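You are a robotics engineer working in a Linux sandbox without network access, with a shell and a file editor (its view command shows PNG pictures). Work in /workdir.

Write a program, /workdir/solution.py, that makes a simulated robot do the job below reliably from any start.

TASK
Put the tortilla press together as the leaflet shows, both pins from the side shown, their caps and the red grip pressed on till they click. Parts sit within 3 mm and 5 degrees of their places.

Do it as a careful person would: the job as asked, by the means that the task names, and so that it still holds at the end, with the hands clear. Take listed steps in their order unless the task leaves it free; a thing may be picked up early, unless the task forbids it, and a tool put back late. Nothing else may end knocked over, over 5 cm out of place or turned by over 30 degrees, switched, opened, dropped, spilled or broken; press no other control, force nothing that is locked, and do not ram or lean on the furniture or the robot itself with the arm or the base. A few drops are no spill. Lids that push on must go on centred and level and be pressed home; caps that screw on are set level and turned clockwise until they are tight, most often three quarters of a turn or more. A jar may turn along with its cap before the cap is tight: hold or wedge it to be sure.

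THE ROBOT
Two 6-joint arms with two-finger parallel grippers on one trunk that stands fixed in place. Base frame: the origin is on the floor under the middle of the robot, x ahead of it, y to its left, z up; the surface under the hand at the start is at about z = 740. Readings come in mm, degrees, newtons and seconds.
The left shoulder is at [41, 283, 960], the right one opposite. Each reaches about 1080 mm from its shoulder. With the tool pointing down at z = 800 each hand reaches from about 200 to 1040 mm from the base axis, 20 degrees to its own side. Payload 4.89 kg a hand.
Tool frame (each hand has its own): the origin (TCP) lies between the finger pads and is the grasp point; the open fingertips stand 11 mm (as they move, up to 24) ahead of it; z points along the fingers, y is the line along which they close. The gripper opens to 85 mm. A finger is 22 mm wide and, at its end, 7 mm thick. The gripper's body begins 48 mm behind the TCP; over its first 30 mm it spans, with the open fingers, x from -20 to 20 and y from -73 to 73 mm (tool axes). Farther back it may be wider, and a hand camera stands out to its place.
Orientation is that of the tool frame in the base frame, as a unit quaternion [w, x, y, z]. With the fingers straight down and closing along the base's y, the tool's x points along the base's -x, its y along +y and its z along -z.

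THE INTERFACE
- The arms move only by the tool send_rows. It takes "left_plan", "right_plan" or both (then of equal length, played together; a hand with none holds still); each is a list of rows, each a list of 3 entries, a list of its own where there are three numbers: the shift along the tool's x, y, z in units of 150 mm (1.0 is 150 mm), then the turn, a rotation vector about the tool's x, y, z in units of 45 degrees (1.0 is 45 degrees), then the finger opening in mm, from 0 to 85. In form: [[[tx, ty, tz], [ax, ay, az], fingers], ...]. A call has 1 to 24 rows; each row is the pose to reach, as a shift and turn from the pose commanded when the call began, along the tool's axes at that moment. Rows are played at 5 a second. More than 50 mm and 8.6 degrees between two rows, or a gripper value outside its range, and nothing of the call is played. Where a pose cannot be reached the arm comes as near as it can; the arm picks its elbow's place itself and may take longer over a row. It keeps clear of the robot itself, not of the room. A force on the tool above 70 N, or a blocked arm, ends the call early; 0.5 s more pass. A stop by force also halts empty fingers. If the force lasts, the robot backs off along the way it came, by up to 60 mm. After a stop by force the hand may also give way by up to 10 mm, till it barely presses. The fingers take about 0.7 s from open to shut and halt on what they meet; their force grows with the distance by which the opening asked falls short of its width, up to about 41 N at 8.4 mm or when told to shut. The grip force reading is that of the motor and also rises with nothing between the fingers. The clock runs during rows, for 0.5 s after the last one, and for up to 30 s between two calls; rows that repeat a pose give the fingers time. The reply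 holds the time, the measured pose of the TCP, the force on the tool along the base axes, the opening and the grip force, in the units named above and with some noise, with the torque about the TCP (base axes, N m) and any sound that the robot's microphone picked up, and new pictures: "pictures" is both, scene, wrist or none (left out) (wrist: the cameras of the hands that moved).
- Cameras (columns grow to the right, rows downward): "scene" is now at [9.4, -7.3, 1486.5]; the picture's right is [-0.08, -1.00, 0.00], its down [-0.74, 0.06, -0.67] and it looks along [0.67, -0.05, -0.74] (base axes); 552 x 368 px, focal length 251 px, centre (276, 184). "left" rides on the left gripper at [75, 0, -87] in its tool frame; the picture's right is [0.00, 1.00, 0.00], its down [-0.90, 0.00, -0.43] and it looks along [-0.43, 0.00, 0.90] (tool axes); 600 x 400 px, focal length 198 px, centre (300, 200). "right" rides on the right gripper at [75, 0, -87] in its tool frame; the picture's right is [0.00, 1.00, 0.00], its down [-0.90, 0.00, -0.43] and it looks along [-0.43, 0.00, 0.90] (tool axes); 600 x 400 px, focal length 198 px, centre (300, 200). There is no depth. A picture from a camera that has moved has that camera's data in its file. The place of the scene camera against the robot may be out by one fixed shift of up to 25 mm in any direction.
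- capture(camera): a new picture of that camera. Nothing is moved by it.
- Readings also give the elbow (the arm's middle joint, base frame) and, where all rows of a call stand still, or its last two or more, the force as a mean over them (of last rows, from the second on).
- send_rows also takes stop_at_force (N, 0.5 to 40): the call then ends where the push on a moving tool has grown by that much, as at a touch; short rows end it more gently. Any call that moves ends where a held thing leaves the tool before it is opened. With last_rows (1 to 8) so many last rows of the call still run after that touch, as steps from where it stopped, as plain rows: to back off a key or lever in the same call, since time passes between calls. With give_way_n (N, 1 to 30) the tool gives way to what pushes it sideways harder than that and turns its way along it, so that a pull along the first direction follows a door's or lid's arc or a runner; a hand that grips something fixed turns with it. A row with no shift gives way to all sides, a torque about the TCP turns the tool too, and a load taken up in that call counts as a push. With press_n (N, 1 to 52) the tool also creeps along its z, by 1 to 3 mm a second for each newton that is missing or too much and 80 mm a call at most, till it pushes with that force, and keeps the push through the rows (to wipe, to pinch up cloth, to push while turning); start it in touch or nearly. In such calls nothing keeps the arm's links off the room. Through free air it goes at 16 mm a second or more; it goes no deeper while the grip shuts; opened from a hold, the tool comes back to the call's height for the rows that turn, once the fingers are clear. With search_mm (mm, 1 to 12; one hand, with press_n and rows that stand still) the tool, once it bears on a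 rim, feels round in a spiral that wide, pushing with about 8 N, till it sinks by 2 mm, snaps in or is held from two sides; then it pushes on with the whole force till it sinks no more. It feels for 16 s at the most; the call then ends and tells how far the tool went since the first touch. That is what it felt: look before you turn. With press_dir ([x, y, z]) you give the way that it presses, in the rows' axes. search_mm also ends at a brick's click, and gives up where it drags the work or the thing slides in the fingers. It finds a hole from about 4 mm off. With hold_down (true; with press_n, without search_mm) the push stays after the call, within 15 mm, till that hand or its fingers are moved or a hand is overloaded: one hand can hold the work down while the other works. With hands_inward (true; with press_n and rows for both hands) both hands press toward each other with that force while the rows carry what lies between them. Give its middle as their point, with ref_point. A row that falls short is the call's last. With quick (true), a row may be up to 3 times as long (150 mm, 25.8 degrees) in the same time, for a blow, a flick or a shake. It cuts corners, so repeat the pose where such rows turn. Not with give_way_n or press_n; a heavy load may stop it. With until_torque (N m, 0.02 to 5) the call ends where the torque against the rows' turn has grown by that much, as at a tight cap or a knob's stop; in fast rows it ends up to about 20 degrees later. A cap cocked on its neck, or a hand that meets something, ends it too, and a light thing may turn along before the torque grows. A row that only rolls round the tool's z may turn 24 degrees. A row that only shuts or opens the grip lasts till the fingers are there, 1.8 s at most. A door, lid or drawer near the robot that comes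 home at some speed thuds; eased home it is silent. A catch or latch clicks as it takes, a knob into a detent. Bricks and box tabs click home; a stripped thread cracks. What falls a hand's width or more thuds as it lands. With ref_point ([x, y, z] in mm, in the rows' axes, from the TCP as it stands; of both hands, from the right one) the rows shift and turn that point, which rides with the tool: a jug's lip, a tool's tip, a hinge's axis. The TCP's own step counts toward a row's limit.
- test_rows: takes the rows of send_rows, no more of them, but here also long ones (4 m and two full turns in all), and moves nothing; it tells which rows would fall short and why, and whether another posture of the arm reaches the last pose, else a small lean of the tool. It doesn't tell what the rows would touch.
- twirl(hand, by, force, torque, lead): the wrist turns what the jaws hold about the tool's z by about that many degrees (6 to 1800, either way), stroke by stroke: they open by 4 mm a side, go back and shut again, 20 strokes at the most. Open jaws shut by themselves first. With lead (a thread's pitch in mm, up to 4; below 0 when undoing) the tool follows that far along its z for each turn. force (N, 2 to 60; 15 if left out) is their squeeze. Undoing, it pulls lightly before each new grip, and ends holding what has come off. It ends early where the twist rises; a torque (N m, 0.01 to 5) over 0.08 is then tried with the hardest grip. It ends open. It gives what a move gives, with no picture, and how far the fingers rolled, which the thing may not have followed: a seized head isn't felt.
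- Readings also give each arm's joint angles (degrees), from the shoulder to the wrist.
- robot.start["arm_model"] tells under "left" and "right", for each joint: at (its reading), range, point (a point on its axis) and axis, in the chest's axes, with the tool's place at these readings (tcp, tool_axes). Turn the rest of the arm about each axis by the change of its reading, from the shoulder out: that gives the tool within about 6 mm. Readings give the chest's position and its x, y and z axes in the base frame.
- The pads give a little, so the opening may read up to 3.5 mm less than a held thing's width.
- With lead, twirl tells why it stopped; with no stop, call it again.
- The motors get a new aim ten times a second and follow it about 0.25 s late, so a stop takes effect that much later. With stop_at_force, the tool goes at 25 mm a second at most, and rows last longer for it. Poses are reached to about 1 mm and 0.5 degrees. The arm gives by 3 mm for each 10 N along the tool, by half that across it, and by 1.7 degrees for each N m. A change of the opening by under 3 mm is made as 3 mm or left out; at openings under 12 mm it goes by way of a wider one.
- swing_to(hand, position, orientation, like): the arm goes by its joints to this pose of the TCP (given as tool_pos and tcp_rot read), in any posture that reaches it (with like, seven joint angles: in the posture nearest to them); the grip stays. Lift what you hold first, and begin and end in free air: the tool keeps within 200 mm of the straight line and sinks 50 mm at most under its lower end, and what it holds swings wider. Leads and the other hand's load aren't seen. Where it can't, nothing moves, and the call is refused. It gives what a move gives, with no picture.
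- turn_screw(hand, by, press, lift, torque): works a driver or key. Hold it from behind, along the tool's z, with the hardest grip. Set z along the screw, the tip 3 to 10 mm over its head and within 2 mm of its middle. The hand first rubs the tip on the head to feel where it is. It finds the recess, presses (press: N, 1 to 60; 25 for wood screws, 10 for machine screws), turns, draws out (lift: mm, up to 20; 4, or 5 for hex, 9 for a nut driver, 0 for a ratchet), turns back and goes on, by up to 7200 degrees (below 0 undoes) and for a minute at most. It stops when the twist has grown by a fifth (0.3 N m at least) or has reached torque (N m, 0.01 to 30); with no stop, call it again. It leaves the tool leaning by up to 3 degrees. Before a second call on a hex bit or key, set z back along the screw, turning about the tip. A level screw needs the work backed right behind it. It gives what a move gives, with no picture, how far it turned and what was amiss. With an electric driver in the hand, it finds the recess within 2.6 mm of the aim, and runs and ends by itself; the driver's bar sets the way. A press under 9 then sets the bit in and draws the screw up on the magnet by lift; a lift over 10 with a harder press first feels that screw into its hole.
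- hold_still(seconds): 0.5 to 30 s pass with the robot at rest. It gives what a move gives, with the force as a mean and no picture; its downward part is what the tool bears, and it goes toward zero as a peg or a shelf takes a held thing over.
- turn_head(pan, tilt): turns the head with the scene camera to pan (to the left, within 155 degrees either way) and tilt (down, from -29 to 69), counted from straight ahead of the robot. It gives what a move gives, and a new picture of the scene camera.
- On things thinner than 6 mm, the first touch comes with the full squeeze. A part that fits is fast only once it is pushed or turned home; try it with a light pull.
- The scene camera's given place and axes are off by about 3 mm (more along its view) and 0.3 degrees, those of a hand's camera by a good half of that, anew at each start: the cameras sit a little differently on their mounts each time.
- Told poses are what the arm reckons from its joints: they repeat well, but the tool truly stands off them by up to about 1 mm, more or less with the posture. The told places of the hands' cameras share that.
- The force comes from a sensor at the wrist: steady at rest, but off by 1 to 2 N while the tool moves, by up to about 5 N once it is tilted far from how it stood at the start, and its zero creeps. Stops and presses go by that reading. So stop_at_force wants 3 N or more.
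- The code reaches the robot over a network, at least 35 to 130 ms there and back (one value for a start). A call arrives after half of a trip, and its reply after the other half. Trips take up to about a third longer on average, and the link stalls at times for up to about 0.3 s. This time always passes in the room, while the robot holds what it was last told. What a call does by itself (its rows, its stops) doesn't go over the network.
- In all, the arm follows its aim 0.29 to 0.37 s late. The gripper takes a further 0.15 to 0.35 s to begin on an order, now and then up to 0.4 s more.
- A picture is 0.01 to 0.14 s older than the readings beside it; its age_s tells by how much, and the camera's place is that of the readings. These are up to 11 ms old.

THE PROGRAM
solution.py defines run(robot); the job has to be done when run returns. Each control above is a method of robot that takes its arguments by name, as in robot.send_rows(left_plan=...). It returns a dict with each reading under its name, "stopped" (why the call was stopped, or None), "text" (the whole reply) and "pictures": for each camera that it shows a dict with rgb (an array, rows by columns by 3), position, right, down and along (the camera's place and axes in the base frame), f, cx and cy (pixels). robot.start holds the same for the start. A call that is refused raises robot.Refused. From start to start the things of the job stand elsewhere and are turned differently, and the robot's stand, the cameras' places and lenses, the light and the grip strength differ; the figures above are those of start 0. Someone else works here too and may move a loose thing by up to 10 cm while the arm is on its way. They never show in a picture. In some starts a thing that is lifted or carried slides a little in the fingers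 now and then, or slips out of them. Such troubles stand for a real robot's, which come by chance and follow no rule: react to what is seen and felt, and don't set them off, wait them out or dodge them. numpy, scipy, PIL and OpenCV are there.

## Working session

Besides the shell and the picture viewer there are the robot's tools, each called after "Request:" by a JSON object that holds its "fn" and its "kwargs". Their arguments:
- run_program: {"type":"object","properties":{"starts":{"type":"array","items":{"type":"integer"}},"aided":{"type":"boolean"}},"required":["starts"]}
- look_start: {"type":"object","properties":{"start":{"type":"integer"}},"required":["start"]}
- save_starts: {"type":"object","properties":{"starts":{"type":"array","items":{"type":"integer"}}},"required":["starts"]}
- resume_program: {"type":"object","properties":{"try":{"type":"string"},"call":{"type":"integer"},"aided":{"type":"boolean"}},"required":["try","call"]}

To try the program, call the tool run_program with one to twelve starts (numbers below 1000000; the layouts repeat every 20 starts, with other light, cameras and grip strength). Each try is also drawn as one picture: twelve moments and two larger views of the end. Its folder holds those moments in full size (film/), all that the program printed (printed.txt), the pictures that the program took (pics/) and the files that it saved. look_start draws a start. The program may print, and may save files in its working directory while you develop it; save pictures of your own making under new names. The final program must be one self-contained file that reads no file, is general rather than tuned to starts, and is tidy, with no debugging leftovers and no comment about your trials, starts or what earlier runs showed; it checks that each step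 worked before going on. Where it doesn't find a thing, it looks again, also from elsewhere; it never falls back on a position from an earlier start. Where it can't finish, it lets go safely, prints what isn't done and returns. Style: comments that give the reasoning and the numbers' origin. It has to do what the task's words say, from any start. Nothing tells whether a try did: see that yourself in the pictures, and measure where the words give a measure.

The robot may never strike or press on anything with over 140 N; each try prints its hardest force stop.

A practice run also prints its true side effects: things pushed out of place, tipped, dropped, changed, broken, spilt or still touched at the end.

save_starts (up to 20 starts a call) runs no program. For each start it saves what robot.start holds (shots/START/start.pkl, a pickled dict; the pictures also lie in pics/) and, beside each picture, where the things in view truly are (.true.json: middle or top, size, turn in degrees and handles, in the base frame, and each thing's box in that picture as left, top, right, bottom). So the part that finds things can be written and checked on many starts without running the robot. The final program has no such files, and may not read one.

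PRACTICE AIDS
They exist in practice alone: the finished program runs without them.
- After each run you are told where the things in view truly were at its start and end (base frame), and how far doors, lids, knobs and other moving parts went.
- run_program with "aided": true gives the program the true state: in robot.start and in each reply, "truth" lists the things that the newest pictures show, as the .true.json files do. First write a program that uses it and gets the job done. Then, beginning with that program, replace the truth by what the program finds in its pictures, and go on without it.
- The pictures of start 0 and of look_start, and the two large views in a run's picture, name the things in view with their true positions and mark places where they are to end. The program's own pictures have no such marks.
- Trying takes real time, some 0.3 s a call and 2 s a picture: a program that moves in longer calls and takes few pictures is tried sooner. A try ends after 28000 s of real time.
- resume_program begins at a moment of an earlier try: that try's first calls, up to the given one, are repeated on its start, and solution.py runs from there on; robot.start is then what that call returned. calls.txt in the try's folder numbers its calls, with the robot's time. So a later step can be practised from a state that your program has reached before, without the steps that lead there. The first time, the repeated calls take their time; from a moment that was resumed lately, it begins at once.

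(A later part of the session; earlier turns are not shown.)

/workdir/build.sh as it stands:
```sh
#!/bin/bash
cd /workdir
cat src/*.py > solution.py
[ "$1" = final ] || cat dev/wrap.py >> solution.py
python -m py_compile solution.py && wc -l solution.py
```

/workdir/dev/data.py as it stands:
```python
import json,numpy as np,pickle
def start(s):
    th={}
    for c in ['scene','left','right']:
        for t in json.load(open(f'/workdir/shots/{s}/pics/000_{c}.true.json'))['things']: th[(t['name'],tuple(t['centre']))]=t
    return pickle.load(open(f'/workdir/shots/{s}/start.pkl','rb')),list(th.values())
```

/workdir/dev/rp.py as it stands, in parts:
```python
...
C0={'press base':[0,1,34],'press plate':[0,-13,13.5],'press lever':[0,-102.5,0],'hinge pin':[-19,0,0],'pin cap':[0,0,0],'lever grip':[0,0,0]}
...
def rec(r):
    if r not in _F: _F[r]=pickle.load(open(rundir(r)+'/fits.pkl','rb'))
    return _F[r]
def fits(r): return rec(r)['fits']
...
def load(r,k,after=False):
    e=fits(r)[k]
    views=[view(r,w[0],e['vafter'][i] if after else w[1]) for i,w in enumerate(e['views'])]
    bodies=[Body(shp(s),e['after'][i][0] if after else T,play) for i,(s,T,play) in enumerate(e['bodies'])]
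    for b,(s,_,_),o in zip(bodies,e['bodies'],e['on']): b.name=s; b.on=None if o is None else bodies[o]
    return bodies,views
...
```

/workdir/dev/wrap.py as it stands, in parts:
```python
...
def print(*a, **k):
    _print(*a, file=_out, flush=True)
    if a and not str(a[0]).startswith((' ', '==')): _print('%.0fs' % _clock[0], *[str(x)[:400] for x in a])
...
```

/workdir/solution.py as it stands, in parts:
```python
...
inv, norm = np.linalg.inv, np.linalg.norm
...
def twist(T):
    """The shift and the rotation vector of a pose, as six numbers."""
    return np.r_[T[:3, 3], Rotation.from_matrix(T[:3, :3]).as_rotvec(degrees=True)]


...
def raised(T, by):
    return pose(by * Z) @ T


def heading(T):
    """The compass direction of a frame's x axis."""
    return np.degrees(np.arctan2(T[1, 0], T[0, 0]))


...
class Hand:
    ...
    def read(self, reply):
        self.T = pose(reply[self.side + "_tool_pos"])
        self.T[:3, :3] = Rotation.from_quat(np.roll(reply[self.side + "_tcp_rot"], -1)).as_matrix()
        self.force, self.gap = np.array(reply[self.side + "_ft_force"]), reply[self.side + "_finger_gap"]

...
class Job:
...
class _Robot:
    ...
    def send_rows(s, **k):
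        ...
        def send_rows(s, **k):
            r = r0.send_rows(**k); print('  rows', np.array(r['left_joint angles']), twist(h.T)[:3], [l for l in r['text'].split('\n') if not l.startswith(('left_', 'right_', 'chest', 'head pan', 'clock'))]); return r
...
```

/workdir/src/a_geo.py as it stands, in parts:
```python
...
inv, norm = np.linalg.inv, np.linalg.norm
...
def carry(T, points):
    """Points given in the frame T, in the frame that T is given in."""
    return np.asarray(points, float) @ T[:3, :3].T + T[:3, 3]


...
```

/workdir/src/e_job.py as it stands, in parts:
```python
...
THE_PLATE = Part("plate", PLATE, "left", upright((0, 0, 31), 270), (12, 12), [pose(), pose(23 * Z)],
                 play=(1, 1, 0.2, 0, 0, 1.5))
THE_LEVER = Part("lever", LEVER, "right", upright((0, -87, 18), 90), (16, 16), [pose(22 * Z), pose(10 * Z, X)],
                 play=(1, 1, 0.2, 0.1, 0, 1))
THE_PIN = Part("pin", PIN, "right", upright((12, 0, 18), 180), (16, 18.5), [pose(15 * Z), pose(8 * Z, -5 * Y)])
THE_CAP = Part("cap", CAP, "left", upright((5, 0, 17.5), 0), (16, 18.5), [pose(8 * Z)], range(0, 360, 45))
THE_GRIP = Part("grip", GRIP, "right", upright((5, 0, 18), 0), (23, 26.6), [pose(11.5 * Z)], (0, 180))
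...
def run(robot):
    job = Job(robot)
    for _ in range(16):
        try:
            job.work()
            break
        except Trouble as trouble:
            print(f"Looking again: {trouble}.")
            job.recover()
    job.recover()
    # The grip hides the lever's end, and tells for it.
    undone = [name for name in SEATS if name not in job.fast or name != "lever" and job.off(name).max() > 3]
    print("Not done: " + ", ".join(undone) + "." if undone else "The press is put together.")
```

```bash
cd /workdir && cat tmp/show.py dev/rp.py dev/chk.py; ls runs/019_start28 | head -20; ls runs/019_start28/film
```

```text
exec(open('/workdir/dev/vt.py').read()); exec(open('/workdir/dev/rp.py').read())
# usage: show.py out cols size run.start:fit[:full][:raw][:x,y,h] ...
out,cols,size=sys.argv[1],int(sys.argv[2]),int(sys.argv[3]);T=[]
for a in sys.argv[4:]:
    p=a.split(':');b,v=load(p[0],int(p[1]),True)
    crops=[np.array(eval(q),float) for q in p[2:] if ',' in q]
    for i,w in enumerate(v):
        crop=np.array((0,-100,600,500)) if 'full' in p else None
        if crops: c=crops[min(i,len(crops)-1)];crop=np.r_[c[:2]-c[2],c[:2]+c[2]]
        im=draw(w,[] if 'raw' in p else b,crop=crop,size=size)
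        im=cv2.resize(im,(size,size));cv2.putText(im,':'.join(p[:2])+' v%d'%w.n,(4,14),0,.45,(255,255,255));T.append(im)
sheet(T,out,cols)
# replay of recorded fits: exec after vt.py
SH={'press base':BASE,'press plate':PLATE,'press lever':LEVER,'hinge pin':PIN,'pin cap':CAP,'lever grip':GRIP}
C0={'press base':[0,1,34],'press plate':[0,-13,13.5],'press lever':[0,-102.5,0],'hinge pin':[-19,0,0],'pin cap':[0,0,0],'lever grip':[0,0,0]}
def rundir(r):
    return glob.glob('/workdir/runs/%03d_*'%r)[0] if isinstance(r,int) else '/workdir/runs/%03d_start%s'%(int(r.split('.')[0]),r.split('.')[1])
_F={}
def rec(r):
    if r not in _F: _F[r]=pickle.load(open(rundir(r)+'/fits.pkl','rb'))
    return _F[r]
def fits(r): return rec(r)['fits']
def shp(s): return SH[s] if isinstance(s,str) else Shape(s[0],*s[1])
def pic(r,n,f): return dict(rgb=cv2.imread(rundir(r)+'/v%03d.png'%n)[...,::-1].copy(),f=f,cx=300.,cy=200.)
def view(r,n,T=None):
    n,T0,play,hid,f,truth=rec(r)['views'][n]
    v=View(pic(r,n,f),T0 if T is None else T,[Body(shp(s),H) for s,H in hid],play); v.n=n; v.truth=truth; return v
def load(r,k,after=False):
    e=fits(r)[k]
    views=[view(r,w[0],e['vafter'][i] if after else w[1]) for i,w in enumerate(e['views'])]
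    bodies=[Body(shp(s),e['after'][i][0] if after else T,play) for i,(s,T,play) in enumerate(e['bodies'])]
    for b,(s,_,_),o in zip(bodies,e['bodies'],e['on']): b.name=s; b.on=None if o is None else bodies[o]
    return bodies,views
def err(b,views):
    c=carry(b.T,C0[b.name]); ts=[t for v in views for t in v.truth if t['name']==b.name]
    if not ts: return np.full(3,np.nan),None
    t=min(ts[::-1],key=lambda t:norm(c-t['centre'])); return c-t['centre'],t
# judge runs from the last truth in their views (aided runs), and sum up the log
import sys,glob,re,pickle,numpy as np
for d in sorted(glob.glob('/workdir/runs/%03d_*'%int(sys.argv[1])),key=lambda d:int(d.split('start')[1])):
    L=open(d+'/log.txt').read()
    steps=re.findall(r"== \('(\w+)', ['\"](.*?)['\"]\)",L)
    feels=re.findall(r'feel.*short (\S+)',L)
    slid=[np.array(x.split(),float) for x in re.findall(r'slid \[(.*?)\]',L)]
    print(d.split('_')[1],'steps',len(steps),'legs',L.split("== ")[0].count('let_go'),'feel',' '.join(feels),'| slid',' '.join('(%.0f %.0f %.0f)'%(s[0],s[2],s[4]) for s in slid if abs(s[0])>4 or abs(s[2])>6 or abs(s[4])>7))
calls.txt
film
film.png
fits.pkl
log.txt
pics
printed.txt
solution.py
v001.png
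v002.png
v003.png
v004.png
v005.png
v006.png
v007.png
v008.png
v009.png
v010.png
v011.png
v012.png
00_0s.png
01_50s.png
02_100s.png
03_162s.png
04_257s.png
05_395s.png
06_608s.png
07_750s.png
08_927s.png
09_1149s.png
10_1415s.png
11_1682s.png
```

```bash
cd /workdir && python - <<'E'
import cv2,numpy as np
ims=[cv2.imread('runs/019_start28/v%03d.png'%n) for n in (47,48,55,56,57,59)]
ims=[cv2.resize(i,None,fx=1.3,fy=1.3) for i in ims]
cv2.imwrite('tmp/a.png',np.vstack([np.hstack(ims[0:2]),np.hstack(ims[2:4]),np.hstack(ims[4:6])]))
E
python - <<'E'
import pickle
d=pickle.load(open('/workdir/runs/019_start28/fits.pkl','rb'))
for n in (48,55,56,57,59):
    for t in d['views'][n][5]:
        if 'lever' in t['name'] : print(n,{k:v for k,v in t.items() if k!='box'})
E
```

```text
48 {'name': 'press lever', 'centre': [558.0, -278.0, 762.0], 'size': [22.0, 20.0, 225.0], 'yaw': -19.0, 'tilt': 90, 'foot_top_z': [752.0, 772.0]}
48 {'name': 'lever grip', 'centre': [728.0, -300.0, 752.0], 'size': [23.0, 27.0, 70.0], 'yaw': -174.0, 'tilt': 90, 'foot_top_z': [740.0, 763.0]}
55 {'name': 'press lever', 'centre': [543.0, -268.0, 763.0], 'size': [22.0, 20.0, 225.0], 'yaw': -48.0, 'tilt': 90, 'foot_top_z': [752.0, 774.0]}
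55 {'name': 'lever grip', 'centre': [728.0, -300.0, 752.0], 'size': [23.0, 27.0, 70.0], 'yaw': -174.0, 'tilt': 90, 'foot_top_z': [740.0, 763.0]}
56 {'name': 'press lever', 'centre': [543.0, -268.0, 763.0], 'size': [22.0, 20.0, 225.0], 'yaw': -48.0, 'tilt': 90, 'foot_top_z': [752.0, 774.0]}
56 {'name': 'lever grip', 'centre': [728.0, -300.0, 752.0], 'size': [23.0, 27.0, 70.0], 'yaw': -174.0, 'tilt': 90, 'foot_top_z': [740.0, 763.0]}
57 {'name': 'press lever', 'centre': [489.0, -24.0, 825.0], 'size': [22.0, 20.0, 225.0], 'yaw': -71.0, 'tilt': 90, 'foot_top_z': [814.0, 837.0]}
57 {'name': 'lever grip', 'centre': [728.0, -300.0, 752.0], 'size': [23.0, 27.0, 70.0], 'yaw': -174.0, 'tilt': 90, 'foot_top_z': [740.0, 763.0]}
59 {'name': 'press lever', 'centre': [486.0, -22.0, 798.0], 'size': [22.0, 20.0, 225.0], 'yaw': 3.0, 'tilt': 91, 'foot_top_z': [784.0, 812.0]}
59 {'name': 'lever grip', 'centre': [728.0, -300.0, 752.0], 'size': [23.0, 27.0, 70.0], 'yaw': -174.0, 'tilt': 90, 'foot_top_z': [740.0, 763.0]}
```

View /workdir/tmp/a.png

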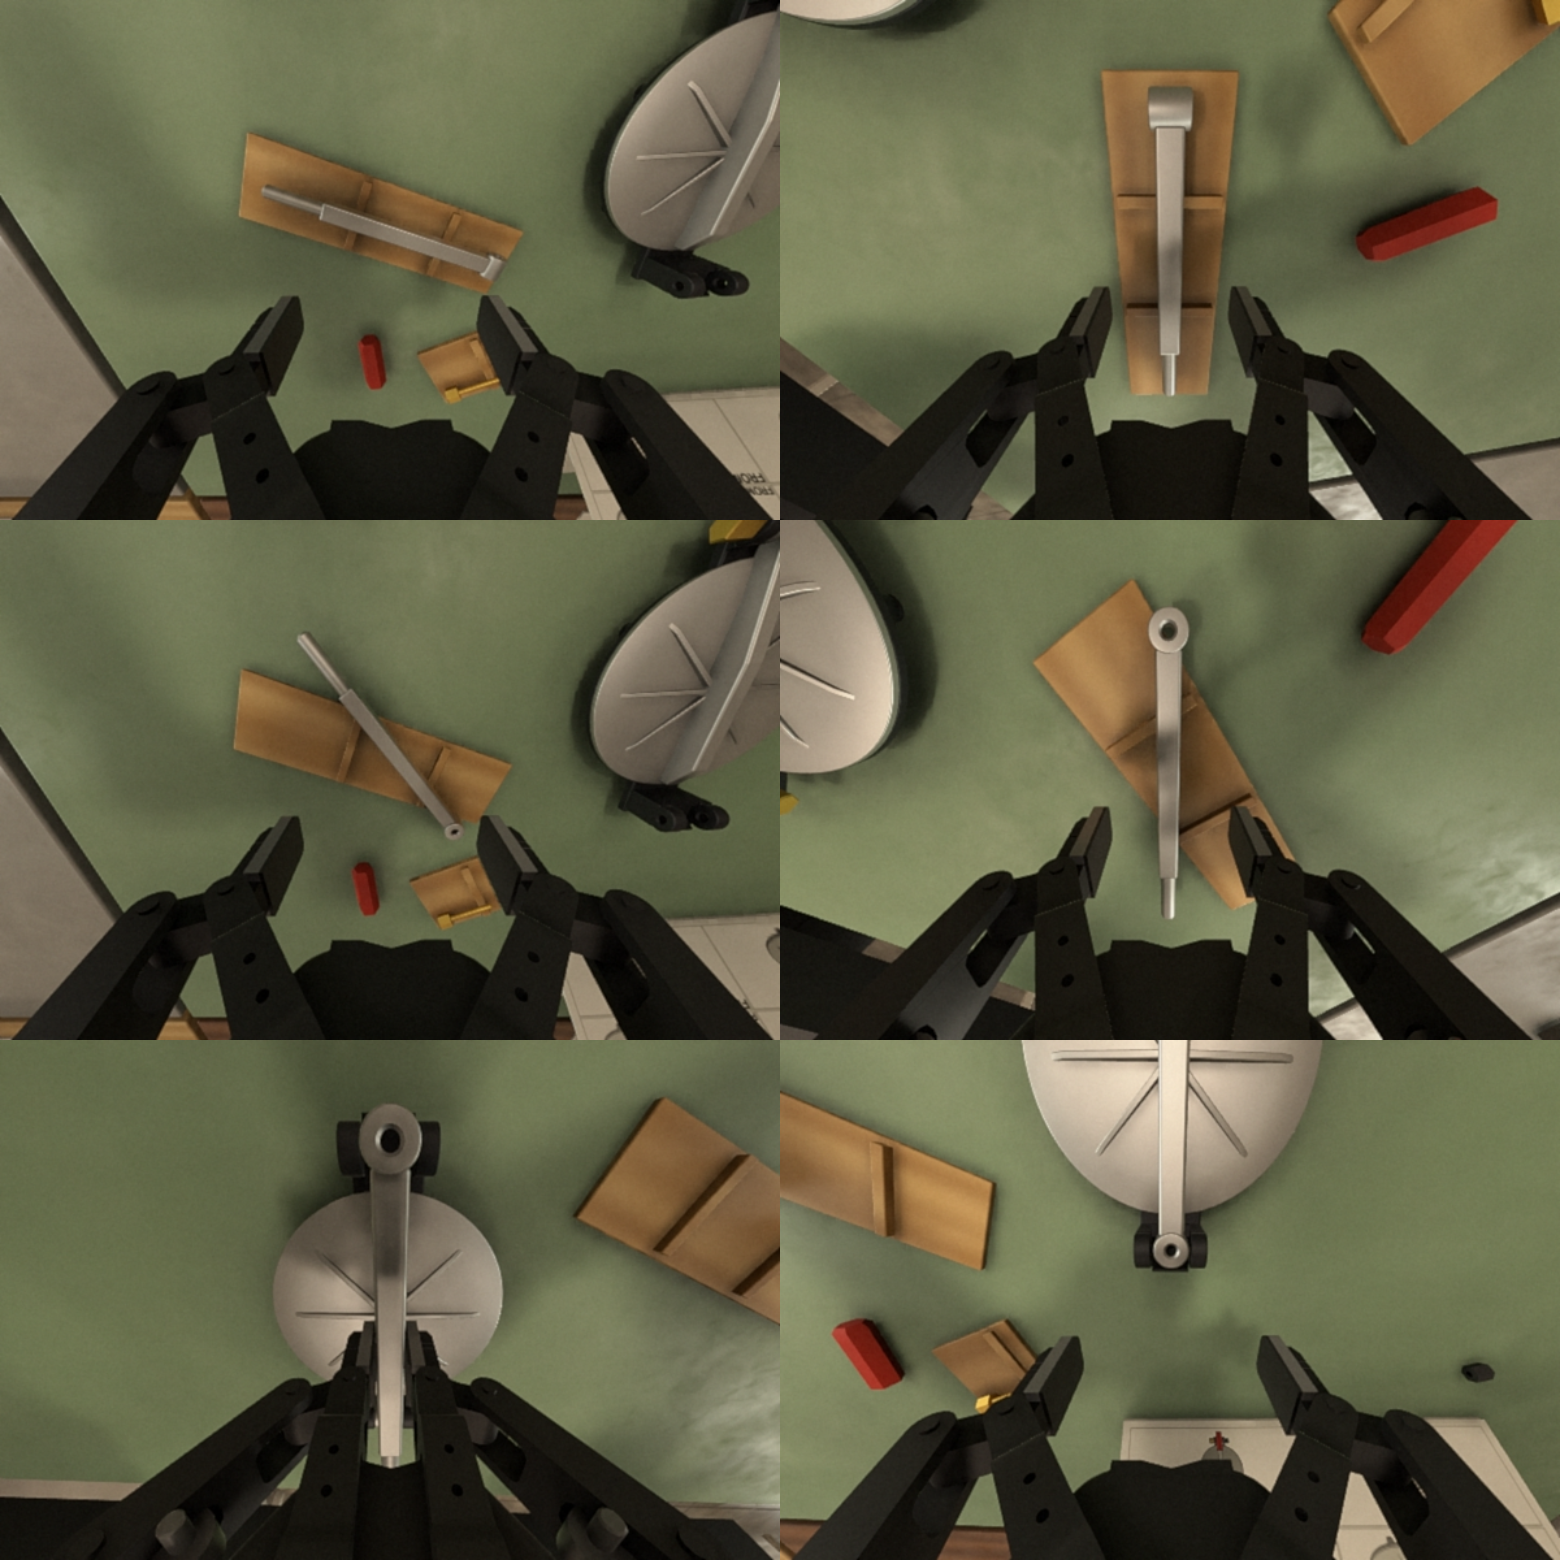

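```bash
cd /workdir && for d in runs/017_* runs/019_*; do echo "$d: $(grep -h '^Looking\|^Not done\|^The press' $d/log.txt | sed 's/Looking again: //' | cut -c1-60 | uniq -c | tr -s ' ' | tr '\n' ';')"; done; grep -l "slipped\|left the tool" runs/0{0,1}*/log.txt runs/0*/printed.txt 2>/dev/null | cut -d/ -f2 | sort -u | tr '\n' ' '
```

```text
runs/017_start1:  1 the fingers missed the base.; 1 no grip is in sight.; 1 The press is put together.;
runs/017_start2:  1 The press is put together.;
runs/017_start7:  1 the pin slipped out of the fingers.; 1 the lever's pin sticks.; 1 the fingers met something at the pin.; 1 the lever slipped out of the fingers.; 2 the fingers met something at the pin.; 1 the lever slipped out of the fingers.; 2 the fingers met something at the pin.; 1 Not done: lever, lever's pin, lever's cap, grip.;
runs/017_start9:  1 Not done: lever.;
runs/019_start26:  1 the fingers missed the base.; 1 no cap is in sight.; 5 the left hand did not get where it should.; 1 Not done: lever, lever's pin, lever's cap, grip.;
runs/019_start28:  1 the lever slipped out of the fingers.; 1 the lever's pin does not go on.; 9 the base is not where it was.; 1 Not done: grip.;
runs/019_start30:  1 the fingers missed the base.; 1 no base is in sight.; 1 The press is put together.;
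runs/019_start31:  1 the lever's eye does not enter the fork.; 1 the lever slipped out of the fingers.; 1 The press is put together.;
runs/019_start32:  1 the base is not where it was.; 1 no grip is in sight.; 3 the base is not where it was.; 1 no grip is in sight.; 1 Not done: grip.;
runs/019_start33:  1 The press is put together.;
runs/019_start34:  1 The press is put together.;
runs/019_start35:  1 The press is put together.;
runs/019_start36:  1 the fingers missed the base.; 15 the left hand did not get where it should.; 1 Not done: grip.;
runs/019_start37:  1 The press is put together.;
runs/019_start38:  1 the fingers missed the base.; 1 The press is put together.;
runs/019_start39:  1 no cap is in sight.; 1 The press is put together.;
012_start0 013_start1 013_start3 013_start4 013_start5 013_start7 014_start1 017_start7 018_start7 019_start28 019_start31 
```

```bash
cd /workdir && grep -n "Looking" runs/019_start26/log.txt | head -4; awk '/== \(.slide_on., .plate.s cap/{c++} c>=1' runs/019_start26/log.txt | cut -c1-250 | head -70
```

```text
32:Looking again: the fingers missed the base.
169:Looking again: no cap is in sight.
177:Looking again: the left hand did not get where it should.
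186:Looking again: the left hand did not get where it should.
== ('slide_on', "plate's cap") 392s #215 cpu 18
  recognise 27 1.60 cap 0.00 e [ 0.3 -0.6  0. ] 7.7 t90
  recognise 29 1.64 cap 0.00 e [1.2 0.  0. ] 3.5 t90
  recognise 45 1.59 cap 0.00 e [ 0.5 -0.  -0. ] -0.5 t90
  refine 129 [45, 46] cap 0.96 e [ 0.5 -0.2  0.1] -1.0 t90 [96 62 81 60]
  fit 133 find [46] cap 0.94 e [ 0.5 -0.3  0.1] -1.1 t90
   409s #222 close_on l [558.8 425.8 765.8] F [0.8 0.1 0.8] gap 34.4  
   411s #223 close_on l [558.8 425.7 765.8] F [0.8 0.6 0.3] gap 18.4  
   418s #225 touch_with r [392.5 -41.2 780.6] F [-1.9  1.7  2.8] gap 0.0 TOUCH 
  fit 143 sight [47, 48] cap 0.44 e [ 0.4 -0.8 -1.1] 42.8 t90 | base 0.37 e [ 1.5 -1.7 -0.1] -0.3 t0 | plate 0.76 e [ 1.3 -1.3  0.4] -0.7 t0 | pin 0.73 e [ 0.8 -2.1  0.6] 76.7 t90
  slid [-4.9  0.1  0.7  0.  13.6 -0. ] gap 18.4
  feel .... 3(5 0 -2)  1(8 -1 -1)  1(8 -0 -2)  1(8 -0 -2)  1(8 -0 -1)  short 3.5 aside [-0.1  3.4 -1.5]
   442s #239 let_go l [388.8  62.6 789.2] F [ 0.8  0.6 -0.3] gap 30.0  
  fit 144 inspect [49, 50] base 0.63 e [ 0.2  0.5 -0.2] -0.2 t0 | plate 0.94 e [-0.   0.6  0.4] -0.5 t0 | pin 0.61 e [-0.2 -0.1  0.8] 14.4 t90 | cap 0.00 e [29.3 -8.6 24.9] -34.2 t90
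  off plate [1.  0.2] plate's pin [0.5 0.9]
== ('slide_on', "plate's cap") 455s #245 cpu 25
  recognise 29 1.62 cap 0.00 e [ 1.2 -0.7 -0. ] -172.9 t90
  recognise 51 1.56 cap 0.00 e [ 0.1  0.2 -0. ] 0.7 t90
  refine 169 [51, 52] cap 0.99 e [ 0.   0.2 -0. ] 0.4 t90 [99 62 86 61]
  fit 173 find [52] cap 0.99 e [-0.   0.3 -0. ] 0.4 t90
   469s #252 close_on l [696.1 420.  765.3] F [1.4 0.4 1. ] gap 34.4  
   471s #253 close_on l [696.  419.9 765.4] F [0.8 0.3 0.7] gap 18.4  
   477s #255 touch_with r [391.3 -41.4 780. ] F [-1.2  1.8  2.3] gap 0.0 TOUCH 
  fit 183 sight [53, 54] cap 0.63 e [-0.  -0.5 -0.4] 89.7 t90 | base 0.39 e [ 0.8 -1.8 -0. ] -0.3 t0 | plate 0.74 e [ 0.7 -1.4  0.5] -0.5 t0 | pin 0.74 e [ 0.1 -1.7  0.7] -85.4 t90
  slid [-0.8  0.5 -0.8 -0.   1.7  0.7] gap 17.2
  feel .. 8(2 1 -1) ... 0(3 0 -0)  short 1.1 aside [-0.2  1.  -0.1]
   498s #267 let_go l [387.6  58.3 789.7] F [0.5 0.5 0.8] gap 29.2  
  fit 184 inspect [55, 56] base 0.57 e [ 0.4  0.6 -0.3] -0.3 t0 | plate 0.95 e [-0.1  0.6  0.2] -0.7 t0 | pin 0.64 e [-0.3  0.5  0.8] -87.9 t90 | cap 0.50 e [0.2 0.1 0.8] 89.7 t90
  off plate [1.1 0.5] plate's pin [0.9 1.1] plate's cap [1.5 0.3]
== ('press_home', "plate's cap") 512s #274 cpu 31
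   519s #276 touch_with l [388.1  86.7 780.4] F [ 0.5  0.8 -0.8] gap 0.0  
   526s #278 touch_with r [392.5 -43.  779.8] F [-1.9  3.5  2.8] gap 0.0 TOUCH 
   527s #279 press_home l [388.2  86.8 780.6] F [ 0.6  3.9 -0.9] gap 0.0 r [392.7 -42.5 779.8] F [-1.7  0.1  2.9] gap 0.0  
   528s #280 press_home l [388.3  86.5 780.7] F [ 0.2  9.6 -0.9] gap 0.0 r [392.9 -42.3 780. ] F [-1.8 -5.6  3.2] gap 0.0  
   529s #281 press_home l [388.3  86.1 781. ] F [-0.2 12.  -0.2] gap 0.0 r [393.2 -41.7 780.2] F [-2.5 -8.7  2.6] gap 0.0  ['heard: snap']
   531s #282 press_home l [387.5  95.  780.4] F [ 0.9 -0.8 -0.8] gap 0.0 r [393.4 -50.4 780.5] F [-1.9  2.8  2.6] gap 0.0  
  fit 185 inspect [57, 58] base 0.64 e [ 0.3  0.5 -0.2] -0.2 t0 | plate 0.95 e [-0.   0.7  0.3] -0.7 t0 | pin 0.64 e [-0.2  0.7  0.8] 58.2 t90 | cap 0.64 e [ 0.3  0.1 -0.2] 90.8 t90
  off plate [1.4 0.4] plate's pin [0.4 0.9] plate's cap [0.3 0.1]
== ('lay_in', 'lever') 544s #288 cpu 32
  recognise 27 0.68 lever 0.00 e [-32.1 100.3   0. ] 179.3 t90
  recognise 28 1.59 lever 0.00 e [ 1.5 -1.3 -0. ] -0.4 t90
  recognise 29 0.91 lever 0.00 e [-39.7  98.8 -13.8] -179.9 t90
  recognise 30 1.26 lever 0.00 e [ 1.2 -0.4 -0. ] 179.4 t90
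  recognise 59 1.61 lever 0.00 e [ 0.9 -0.2 -0. ] -0.5 t90
  refine 204 [59, 60] lever 0.83 e [ 0.7 -0.6  0.2] -0.6 t90 [82 30]
  fit 206 find [60] lever 0.82 e [ 0.4 -0.9  0.2] -0.8 t90
   561s #295 close_on r [ 483.1 -266.6  780.6] F [ 0.2 -0.4  0.6] gap 32.4  
   563s #296 close_on r [ 483.  -266.5  780.7] F [0.3 0.  0.4] gap 16.0  
  fit 208 sight [61] lever 0.77 e [-1.  -0.2  0.6] -0.1 t90 | base 0.64 e [-0.5  0.2  0. ] -0.2 t0 | plate 0.98 e [-0.9  0.3  0.5] -0.6 t0 | pin 0.00 e [-1.   0.4  1. ] 58.2 t90 | cap 0.00 e [28.5 -9.3 25. ] -34.2 t90
  slid [-0.6  0.4  0.3  0.   1.  -0.1] gap 16.0
   575s #301 lay_in r [504.   26.3 816.2] F [ 0.   0.1 -0.2] gap 16.0 TOUCH 
   577s #302 let_go r [503.9  26.2 816.1] F [-0.1 -0.1  0.5] gap 28.4  
  fit 209 inspect [62, 63] base 0.56 e [ 0.7  0.4 -0. ] -0.1 t0 | plate 0.96 e [0.3 0.6 0.5] -0.7 t0 | pin 0.75 e [-0.1  0.2  1. ] 60.1 t90 | cap 0.65 e [ 0.2 -0.1  0. ] 90.8 t90 | lever 0.81 e [ 0.7 -0.5 -0. ] -0.4 t90
  off plate [1.6 0.3] plate's pin [0.1 1. ] plate's cap [0.3 0.5] lever [0.7 0.6]
== ('slide_on', "lever's pin") 587s #308 cpu 36
  recognise 30 1.12 pin 0.00 e [ 7.4 -3.2 -8.5] -1.2 t90
  recognise 64 1.08 pin 0.00 e [ 1.3 -1.2 -0. ] -4.1 t90
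  refine 218 [64, 65] pin 0.71 e [ 0.9 -1.2 -0. ] -2.5 t90 [70 54]
  fit 220 find [65] pin 0.75 e [ 0.8 -1.2 -0. ] -2.3 t90
   601s #315 close_on r [ 783.4 -222.1  772.9] F [-0.4 -0.6  0.4] gap 34.0  
   603s #316 close_on r [ 783.4 -222.1  773.1] F [-0.2 -0.5  0.8] gap 18.4  
  fit 222 sight [66, 67] pin 0.90 e [ 0.7 -0.2 -0.5] -98.3 t91 | base 0.54 e [ 0.4  1.  -0.6] -0.3 t0 | plate 0.80 e [-0.1  0.6  0. ] -0.9 t0 | pin 0.97 e [0.  1.1 0.3] 60.1 t90 | cap 0.58 e [ 0.8  0.6 -0.7] 90.7 t90 | lever 0.67 e [ 1.1 -0.2 -0.5] -
  slid [ 0.4  0.  -0.  -0.2 -1.   0.1] gap 18.0
  feel .................. 12(0 0 -2) .... 0(3 0 1)  short 0.4 aside [-0.2 -0.4  0.2]
   654s #347 let_go r [591.1  -5.9 814.9] F [ 0.  -0.7  0.8] gap 30.4  
  fit 223 inspect [68, 69] base 0.52 e [ 0.7  0.4 -0.2] -0.2 t0 | plate 0.97 e [0.5 0.6 0.3] -0.7 t0 | pin 0.72 e [0.2 0.3 0.8] 82.2 t90 | cap 0.58 e [ 0.1 -0.1  0.8] 89.8 t90 | lever 0.77 e [ 1.4 -0.2 -0.2] -0.3 t90 | pin 0.91 e [ 0.3  0.3 -0.1] -85
  off plate [1.7 0.1] plate's pin [0.2 0.8] plate's cap [0.2 0.7] lever [0.8 0.3] lever's pin [0.7 0.5]
== ('slide_on', "lever's cap") 666s #353 cpu 39
Looking again: no cap is in sight.
  fit 232 inspect [74, 75] base 0.56 e [ 0.6  0.4 -0. ] -0.2 t0 | plate 0.96 e [0.4 0.6 0.5] -0.8 t0 | pin 0.67 e [0.1 0.4 1. ] 82.0 t90 | cap 0.61 e [-0.2 -0.   1. ] 89.9 t90 | lever 0.78 e [ 1.3 -0.2 -0. ] -0.2 t90 | pin 0.95 e [ 0.3  0.2 -0.1] -85
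```

```bash
cd /workdir && sed -n 169,190p runs/019_start26/log.txt | cut -c1-250; grep -n "" runs/019_start26/calls.txt | sed -n 380,392p | cut -c1-300; python - <<'E'
import pickle
d=pickle.load(open('/workdir/runs/019_start26/fits.pkl','rb'))
for n in (70,71,72,73,76,77,78):
    if n in d['views']:
        print(n,d['views'][n][1][:3,3].round(),[(t['name'],t['centre'],t['yaw'],t['tilt']) for t in d['views'][n][5] if 'cap' in t['name']])
E
```

```text
Looking again: no cap is in sight.
  fit 232 inspect [74, 75] base 0.56 e [ 0.6  0.4 -0. ] -0.2 t0 | plate 0.96 e [0.4 0.6 0.5] -0.8 t0 | pin 0.67 e [0.1 0.4 1. ] 82.0 t90 | cap 0.61 e [-0.2 -0.   1. ] 89.9 t90 | lever 0.78 e [ 1.3 -0.2 -0. ] -0.2 t90 | pin 0.95 e [ 0.3  0.2 -0.1] -85
  off plate [1.7 0.2] plate's pin [0.1 0.8] plate's cap [0.3 0.9] lever [0.5 0.2] lever's pin [0.7 0.4]
== ('slide_on', "lever's cap") 694s #371 cpu 42
  recognise 70 1.13 cap 0.00 e [-0.3  1.4  0. ] -84.9 t90
  recognise 76 1.53 cap 0.00 e [ 0.3  0.7 -0. ] -88.4 t90
  refine 257 [76, 77] cap 0.99 e [ 0.5  0.9 -0.1] -89.7 t90 [98 62 91 64]
  fit 261 find [77] cap 0.99 e [ 0.2  0.6 -0.1] -89.7 t90
Looking again: the left hand did not get where it should.
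  fit 262 inspect [82, 83] base 0.55 e [ 0.3  0.6 -0.7] -0.2 t0 | plate 0.96 e [ 0.1  0.7 -0.2] -0.6 t0 | pin 0.92 e [-0.6  0.4  0.4] 89.8 t90 | cap 0.68 e [-0.  -0.2  0.4] 90.8 t90 | lever 0.86 e [ 0.9 -0.2 -0.7] -0.0 t90 | pin 0.91 e [-0.1  0.6 -0.
  off plate [1.2 0.1] plate's pin [0.8 1.1] plate's cap [0.3 0.4] lever [0.7 0.2] lever's pin [0.9 0.5]
== ('slide_on', "lever's cap") 740s #394 cpu 48
  recognise 78 1.36 cap 0.00 e [ 0.2  1.3 -0. ] -88.0 t90
  recognise 79 1.40 cap 0.00 e [1.5 0.8 0. ] -91.8 t90
  recognise 84 1.53 cap 0.00 e [ 0.4  1.  -0. ] -87.9 t90
  refine 287 [84, 85] cap 0.98 e [ 0.4  1.1 -0. ] -89.3 t90 [97 63 89 67]
  fit 291 find [85] cap 0.97 e [0.4 0.7 0. ] -89.4 t90
Looking again: the left hand did not get where it should.
  fit 292 inspect [90, 91] base 0.57 e [ 0.2  0.6 -0.5] -0.3 t0 | plate 0.96 e [-0.1  0.6  0. ] -0.7 t0 | pin 0.93 e [-0.7  0.6  0.5] 89.7 t90 | cap 0.66 e [ 0.1 -0.  -0.4] -91.3 t90 | lever 0.87 e [ 1.  -0.2 -0.5] 0.4 t90 | pin 0.90 e [-0.1  0.5 -0.
  off plate [1.1 0.3] plate's pin [1. 1.] plate's cap [0.4 0.3] lever [2.  0.2] lever's pin [0.9 0.5]
== ('slide_on', "lever's cap") 782s #417 cpu 54
  recognise 86 1.24 cap 0.00 e [0.3 0.9 0. ] -87.5 t90
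380:380 719.5 s send_rows
381:381 720.6 s send_rows
382:382 723.1 s send_rows
383:383 725.5 s send_rows
384:384 725.6 s capture
385:385 725.7 s capture
386:386 728.4 s send_rows
387:387 731.2 s send_rows
388:388 731.3 s capture
389:389 731.4 s capture
390:390 734.5 s send_rows
391:391 737.6 s send_rows
392:392 737.7 s capture
70 [ 414.  341. 1119.] [('pin cap', [360.0, 62.0, 748.0], 126.0, 90), ('pin cap', [389.0, 53.0, 772.0], 2.0, 90)]
71 [ 415. -337. 1116.] [('pin cap', [360.0, 62.0, 748.0], 126.0, 90), ('pin cap', [389.0, 53.0, 772.0], 2.0, 90)]
72 [ 684.  340. 1119.] [('pin cap', [360.0, 62.0, 748.0], 126.0, 90), ('pin cap', [389.0, 53.0, 772.0], 2.0, 90)]
73 [ 685. -338. 1115.] [('pin cap', [360.0, 62.0, 748.0], 126.0, 90)]
76 [282.  66. 979.] [('pin cap', [360.0, 62.0, 748.0], 126.0, 90), ('pin cap', [389.0, 53.0, 772.0], 2.0, 90)]
77 [426. 111. 899.] [('pin cap', [360.0, 62.0, 748.0], 126.0, 90), ('pin cap', [389.0, 53.0, 772.0], 2.0, 90)]
78 [ 413.  212. 1118.] [('pin cap', [360.0, 62.0, 748.0], 126.0, 90), ('pin cap', [389.0, 54.0, 772.0], 1.0, 90)]
```

```bash
cd /workdir && sed -n 370,383p runs/019_start26/calls.txt; grep -h "joints allow" runs/0*/log.txt runs/0*/printed.txt 2>/dev/null | cut -c1-400 | sed 's/.*\(\[.*joints allow.*\)/\1/' | sort | uniq -c | sort -rn | head -5; python - <<'E'
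import json
d=json.load(open('/workdir/start0/pics/000_left.json')); print(d)
import pickle,glob
s=pickle.load(open(glob.glob('/workdir/shots/0/start.pkl')[0],'rb'))
print(s['arm_model']['left'])
E
```

```text
370 693.6 s send_rows
371 693.8 s capture
372 697.6 s send_rows
373 703.5 s send_rows
374 703.6 s capture
375 709.4 s send_rows
376 709.5 s capture
377 711.9 s send_rows
378 717.4 s send_rows
379 718.5 s send_rows
380 719.5 s send_rows
381 720.6 s send_rows
382 723.1 s send_rows
383 725.5 s send_rows
      3 ["left joints allow a turn about the tool's z of: [160.0, -180.0]"]
      2 left joints allow a turn about the tool's z of: [280.0, -60.0]
      1 right joints allow a turn about the tool's z of: [160.0, -180.0]
      1 ['stopped', 'text', 'clock', 'left_tool_pos', 'left_tcp_rot', 'left_ft_force', 'left_torque', 'left_finger_gap', 'left_grip_force', 'left_joint angles', 'left_elbow', 'right_tool_pos', 'right_tcp_rot', 'right_ft_force', 'right_torque', 'right_finger_gap', 'right_grip_force', 'right_joint angles', 'right_elbow', "left joints allow a turn about the tool's z of", 'chest position', 'chest axes', 'head
      1 ['stopped', 'text', 'clock', 'left_tool_pos', 'left_tcp_rot', 'left_ft_force', 'left_mean force', 'left_torque', 'left_finger_gap', 'left_grip_force', 'left_joint angles', 'left_elbow', 'right_tool_pos', 'right_tcp_rot', 'right_ft_force', 'right_mean force', 'right_torque', 'right_finger_gap', 'right_grip_force', 'right_joint angles', 'right_elbow', "left joints allow a turn about the tool's z of"
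{'position': [518.0, 210.0, 1149.1], 'right': [0.0003, 1.0, 0.0011], 'down': [0.9031, -0.0007, 0.4296], 'along': [0.4296, 0.0008, -0.9031], 'f': 197.5, 'cx': 300.0, 'cy': 200.0, 'age_s': 0.04}
{'at': [7.93, 9.81, 0.0, 91.07, 100.89, 89.99, 7.92], 'range': [[-170.0, 170.0], [-95.0, 112.0], [0.0, 0.0], [2.0, 164.0], [-66.0, 273.0], [-170.0, 170.0], [-175.0, 175.0]], 'point': [[60.0, 420.0, 0.0], [41.0, 283.3, 0.0], [41.0, 283.3, 0.0], [130.8, 403.1, 418.8], [512.1, 349.9, 344.8], [494.5, 224.2, 344.8], [593.6, 210.3, 244.8]], 'axis': [[0.0, 0.0, -1.0], [0.138, 0.9904, 0.0], [0.0, 0.0, 0.0], [0.138, 0.9904, 0.0], [-0.138, -0.9904, 0.0], [0.9904, -0.138, 0.0001], [-0.0001, 0.0002, 1.0]], 'slides': [False, False, False, False, False, False, False], 'tcp': [593.6, 210.3, 102.7], 'tool_axes': [[-1.0, 0.0001, -0.0001], [0.0001, 1.0, -0.0002], [0.0001, -0.0002, -1.0]]}
```

```bash
cd /workdir && cat > tmp/exp.py <<'E'

def _run(robot):
    job = Job(robot); h = job.left
    print('start', h.T[:3,3], heading(h.T), robot.start['left_joint angles'], h.gap)
    for dz in (15, 15, 10):
        h.opening = 34.5
        goal = raised(h.aim, -dz)
        t = twist(inv(h.aim) @ goal)
        rows = [[list(t[:3]/150), list(t[3:]/45), 34.5]]*2
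        print('test', robot.r.test_rows(left_plan=rows)['text'][:380])
        r = robot.r.send_rows(left_plan=rows); h.read(r); h.aim = goal
        print('miss', twist(inv(goal) @ h.T), r['left_joint angles'], r['stopped'], r['clock'])
        print('text', [l for l in r['text'].split('\n') if not l.startswith(('left_','right_','chest','head'))])
E
./build.sh && cat tmp/exp.py >> solution.py
```

```text
1102 solution.py
```

Request:
{"fn": "resume_program", "kwargs": {"try": "019_start26", "call": 376, "aided": true}}

```text
start 26: the program ran to its end; ended at 710 s after 0 calls; force stops 0; side effects: none; picture: runs/021_start26/film.png
truly, at the start (base frame, mm): press base middle [595.0, -7.0, 774.0], turned 95.0 degrees; press plate middle [652.0, 235.0, 753.0], turned -161.0 degrees; press lever middle [487.0, -281.0, 762.0], turned 18.0 degrees; hinge pin middle [725.0, -214.0, 755.0], turned -65.0 degrees; hinge pin middle [770.0, -193.0, 755.0], turned -65.0 degrees; lever grip middle [630.0, -361.0, 752.0], turned -168.0 degrees; pin cap middle [561.0, 422.0, 748.0], turned 121.0 degrees; pin cap middle [697.0, 415.0, 748.0], turned 106.0 degrees; pin rest middle [748.0, -204.0, 746.0], turned -65.0 degrees; narrow drying board middle [490.0, -288.0, 747.0], turned -72.0 degrees; instruction leaflet middle [915.0, 288.0, 873.0], turned -83.0 degrees
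truly, at the end (base frame, mm): press base middle [490.0, 25.0, 774.0], turned -88.0 degrees; press plate middle [476.0, 25.0, 776.0], turned -88.0 degrees; press lever middle [487.0, 26.0, 797.0], turned -88.0 degrees; hinge pin middle [390.0, 19.0, 772.0], turned -170.0 degrees; hinge pin middle [590.0, 26.0, 797.0], turned -5.0 degrees; lever grip middle [630.0, -361.0, 752.0], turned -168.0 degrees; pin cap middle [360.0, 62.0, 748.0], turned 126.0 degrees; pin cap middle [389.0, 53.0, 772.0], turned 2.0 degrees; narrow drying board middle [490.0, -288.0, 747.0], turned -72.0 degrees; pin rest middle [748.0, -203.0, 746.0], turned -65.0 degrees
0s bot); h = job.left
  File "solution.py", line 538, in __init__
    self.left, self.right = Hand(robot, "left"), Hand(robot, "right")
                                                 ~~~~^^^^^^^^^^^^^^^^
  File "solution.py", line 361, in __init__
    picture, camera = robot.start["pictures"][side], np.eye(4)
                      ~~~~~~~~~~~~~~~~~~~~~~~^^^^^^
KeyError: 'right'
```

```bash
cd /workdir && python - <<'E'
s=open('tmp/exp.py').read()
s=s.replace("    job = Job(robot);","    robot.start['pictures'].setdefault('right', robot.start['pictures']['left'])\n    job = Job(robot);")
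open('tmp/exp.py','w').write(s)
E
./build.sh && cat tmp/exp.py >> solution.py
```

```text
1102 solution.py
```

Request:
{"fn": "resume_program", "kwargs": {"try": "019_start26", "call": 376, "aided": true}}

```text
start 26: the program ran to its end; ended at 713 s after 6 calls; force stops 0; side effects: tp base is still touched; picture: runs/022_start26/film.png
truly, at the start (base frame, mm): press base middle [595.0, -7.0, 774.0], turned 95.0 degrees; press plate middle [652.0, 235.0, 753.0], turned -161.0 degrees; press lever middle [487.0, -281.0, 762.0], turned 18.0 degrees; hinge pin middle [725.0, -214.0, 755.0], turned -65.0 degrees; hinge pin middle [770.0, -193.0, 755.0], turned -65.0 degrees; lever grip middle [630.0, -361.0, 752.0], turned -168.0 degrees; pin cap middle [561.0, 422.0, 748.0], turned 121.0 degrees; pin cap middle [697.0, 415.0, 748.0], turned 106.0 degrees; pin rest middle [748.0, -204.0, 746.0], turned -65.0 degrees; narrow drying board middle [490.0, -288.0, 747.0], turned -72.0 degrees; instruction leaflet middle [915.0, 288.0, 873.0], turned -83.0 degrees
truly, at the end (base frame, mm): press base middle [490.0, 25.0, 774.0], turned -88.0 degrees; press plate middle [476.0, 25.0, 776.0], turned -88.0 degrees; press lever middle [488.0, 23.0, 797.0], turned -87.0 degrees; hinge pin middle [390.0, 18.0, 773.0], turned -173.0 degrees; hinge pin middle [590.0, 26.0, 797.0], turned -146.0 degrees; lever grip middle [630.0, -361.0, 752.0], turned -168.0 degrees; pin cap middle [360.0, 62.0, 748.0], turned 126.0 degrees; pin cap middle [411.0, 76.0, 748.0], turned 26.0 degrees; narrow drying board middle [490.0, -288.0, 747.0], turned -72.0 degrees; pin rest middle [748.0, -203.0, 746.0], turned -65.0 degrees
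0s start [364.5  65.5 810.8] 37.44982711928207 [32.6, 15.8, 0.0, 127.9, 143.6, 89.9, -109.9] 60.0
0s test every row is in reach
0s miss [-0.3  1.2 -6.9 -1.2  0.2  0. ] [32.7, 16.9, 0.0, 128.8, 146.7, 89.8, -109.9] None 710.7
0s text ['clock: 710.7', "left joints allow a turn about the tool's z of: [60.0, -280.0]"]
0s test every row is in reach
0s miss [-0.6 -2.2 -0.3 -0.2 -0.1  0. ] [32.5, 19.8, 0.0, 129.4, 149.2, 89.8, -110.0] None 711.8
0s text ['clock: 711.8', "left joints allow a turn about the tool's z of: [60.0, -280.0]", 'heard: pop']
0s test every row is in reach
0s miss [-0.3 -3.  -2.  -0.3 -0.1  0. ] [32.4, 21.0, 0.0, 129.8, 150.9, 89.8, -110.0] None 713.0
0s text ['clock: 713.0', "left joints allow a turn about the tool's z of: [60.0, -280.0]"]
```

```bash
cd /workdir && awk '/== \(.lay_in., .lever/{c++} c>=1' runs/019_start31/log.txt | grep -v "^  \(recognise\|off\)" | cut -c1-220 | head -40; cat > tmp/inhand.py <<'E'
exec(open('/workdir/dev/vt.py').read()); exec(open('/workdir/dev/rp.py').read())
P={'press plate':THE_PLATE,'press lever':THE_LEVER,'hinge pin':THE_PIN,'pin cap':THE_CAP,'lever grip':THE_GRIP}
import collections
out=collections.defaultdict(list)
for d in sorted(glob.glob('/workdir/runs/01[79]_*')):
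    r='%d.%s'%(int(d.split('/')[-1][:3]),d.split('start')[1])
    F=fits(r); V=rec(r)['views']
    for k,e in enumerate(F):
        if e['who'][0]=='sight' and e['reach']==5:
            name=e['bodies'][0][0]; part=P[name]; n=e['views'][0][0]
            hand=V[n][3][0][1]; T=e['after'][0][0]
            c=carry(T,C0[name]); ts=[t for t in V[n][5] if t['name']==name]
            if not ts: continue
            t=min(ts,key=lambda t:norm(c-t['centre']))
            nom=carry(inv(part.grasp),C0[name]); tr=carry(inv(hand),t['centre'])-nom; me=carry(inv(hand),c)-nom
            sl=twist(inv(hand)@T@part.grasp)
            out[name].append('%s:%d true x%5.1f z%5.1f tilt%4d | meas x%5.1f z%5.1f pitch %5.1f m%.2f'%(r,k,tr[0],tr[2],t['tilt'],me[0],me[2],sl[4],e['after'][0][1]) if (abs(tr[0])>2.5 or abs(tr[2])>3.5 or abs(me[0]-tr[0])>1.8 or abs(me[2]-tr[2])>1.8 or abs(sl[4])>5 or 2<t['tilt']<88 or t['tilt']>92) else None)
for n,l in out.items():
    print(n,len(l)); print(*[x for x in l if x],sep='\n')
E
python tmp/inhand.py
```

```text
== ('lay_in', 'lever') 345s #175 cpu 20
  refine 134 [38, 39] lever 0.86 e [-0.4 -1.2  0. ] 0.3 t90 [86 23]
  fit 136 find [39] lever 0.82 e [-0.6 -1.3  0. ] 0.2 t90
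   362s #182 close_on r [ 532.1 -245.8  780.2] F [ 0.4 -0.1  0.9] gap 32.0  
   364s #183 close_on r [ 532.  -245.9  780.3] F [-0.3 -0.3  1.5] gap 16.0  
  fit 146 sight [40] lever 0.92 e [ 0.1 -1.6 11.7] 0.6 t90 | base 0.53 e [ 0.   0.2 -0. ] -0.2 t0 | plate 0.97 e [-0.2  0.1  0.5] -0.4 t0 | pin 0.00 e [-0.9  0.4  1. ] 84.5 t90 | cap 0.00 e [ -82.  -394.3   25. ] 21.9 t9
  slid [  7.7   1.1   2.8   0.2 -29.4  -0.8] gap 16.0
   378s #188 lay_in r [512.1  26.2 819.7] F [-1.8  0.1 -3.6] gap 16.0 TOUCH 
  fit 148 sight [41] lever 0.72 e [-1.  -0.1 12.9] 0.6 t96 | base 0.97 e [-0.2  0.3 -0. ] -0.2 t0 | plate 0.99 e [-0.5  0.3  0.5] -0.5 t0 | pin 0.00 e [-1.1  0.6  1. ] 84.4 t90 | cap 0.00 e [ -82.2 -394.1   25. ] 21.8 t9
  slid [ 14.4   0.4  -2.9   0.1 -31.7  -0.2] gap 16.0
   383s #192 lay_in r [509.6  26.3 820.2] F [-2.2  0.  -4.8] gap 16.0 TOUCH 
  fit 150 sight [42] lever 0.80 e [-2.3  0.  13.8] -0.1 t95 | base 0.97 e [ 0.1  0.4 -0.1] -0.2 t0 | plate 0.98 e [-0.2  0.2  0.4] -0.5 t0 | pin 0.00 e [-0.8  0.6  0.9] 84.4 t90 | cap 0.00 e [ -81.9 -394.1   24.9] 21.8 t
  slid [ 14.9   0.2  -4.4   0.  -34.    0. ] gap 16.0
   387s #196 lay_in r [510.4  24.9 821.2] F [-2.2  0.5 -5.1] gap 16.0 TOUCH 
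Looking again: the lever's eye does not enter the fork.
   400s #201 recover r [ 535.6 -254.4  788.6] F [ 1.2 -2.5 -1. ] gap 16.0 TOUCH 
   402s #202 let_go r [ 535.1 -254.5  788.6] F [ 1.3 -2.6  0.2] gap 28.0  
  fit 151 inspect [47, 48] base 0.59 e [ 1.   0.3 -0. ] -0.2 t0 | plate 0.95 e [0.8 0.2 0.5] -0.6 t0 | pin 0.68 e [0.  0.5 1. ] 84.4 t90 | cap 0.68 e [-0.1 -0.   0. ] -90.2 t90 | lever 0.08 e [-33.7 281.7  35. ] -116.3 t
== ('lay_in', 'lever') 429s #218 cpu 27
  refine 182 [49, 50] lever 0.85 e [ 0.1 -0.7  0.2] -0.6 t90 [85 21]
  fit 184 find [50] lever 0.82 e [-0.2 -1.   0.2] -0.8 t90
   446s #225 close_on r [ 533.  -243.1  780. ] F [ 0.1 -0.7  0.5] gap 32.0  
   448s #226 close_on r [ 532.9 -243.1  780.1] F [ 0.4 -1.   0.7] gap 16.0  
   453s #227 travel r [526.5 -87.1 855.2] F [ 0.1 -0.4  0.4] gap 0.0 stopped in row 21 (right hand): the held thing left the tool; the commanded pose is now the measured one ['heard: thud']
Looking again: the lever slipped out of the fingers.
  fit 185 inspect [55, 56] base 0.58 e [ 0.9  0.3 -0. ] -0.2 t0 | plate 0.87 e [0.7 0.1 0.5] -0.5 t0 | pin 0.67 e [-0.1  0.2  1. ] 84.4 t90 | cap 0.74 e [-0.3 -0.3  0. ] -90.1 t90 | lever 0.12 e [-27.9 125.6  45. ] 118.8
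== ('lay_in', 'lever') 480s #244 cpu 32
  refine 204 [57, 58] lever 0.77 e [-0.1 -0.2 -3.3] 0.0 t93 [44 76]
  fit 206 find [58] lever 0.88 e [-0.5  0.3 -3.2] 0.0 t93
   495s #251 close_on r [ 525.4 -113.3  766.6] F [-0.1 -0.3  0.7] gap 32.0  
   498s #252 close_on r [ 525.4 -113.3  766.7] F [ 0.2 -0.2  0.6] gap 16.0  
  fit 216 sight [59] lever 0.67 e [-1.8 -0.5 -0.2] -0.4 t92 | base 0.70 e [-0.1  0.2  0.1] -0.3 t0 | plate 0.96 e [-0.5  0.2  0.6] -0.7 t0 | pin 0.00 e [-1.1  0.4  1.1] 84.3 t90 | cap 0.00 e [ -82.2 -394.2   25.1] 21.8 t
  slid [-3.1  0.2 -3.9  0.   3.4 -0.1] gap 16.0
   507s #256 lay_in r [522.6  25.2 811.7] F [ 0.3 -0.7 -0.2] gap 16.0 TOUCH 
   509s #257 let_go r [522.6  25.2 811.8] F [ 0.5 -0.7  1. ] gap 28.0  
  fit 217 inspect [60, 61] base 0.59 e [0.7 0.1 0. ] -0.1 t0 | plate 0.94 e [ 0.5 -0.1  0.6] -0.4 t0 | pin 0.66 e [-0.2 -0.1  1.1] 84.3 t90 | cap 0.71 e [-0.4 -0.5  0.1] -90.1 t90 | lever 0.79 e [-0.1 -0.5 -0. ] -0.4 t90
== ('slide_on', "lever's pin") 520s #263 cpu 39
  refine 230 [62, 63] pin 0.84 e [ 0.5 -0.3  0.1] -1.8 t90 [84 53]
  fit 232 find [63] pin 0.85 e [ 0.2 -0.4  0.1] -1.8 t90
   535s #270 close_on r [ 817.4 -204.6  773.5] F [ 0.  -0.9  0.4] gap 34.0  Traceback (most recent call last):
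  File "/workdir/tmp/inhand.py", line 2, in <module>
    P={'press plate':THE_PLATE,'press lever':THE_LEVER,'hinge pin':THE_PIN,'pin cap':THE_CAP,'lever grip':THE_GRIP}
                     ^^^^^^^^^
NameError: name 'THE_PLATE' is not defined
```

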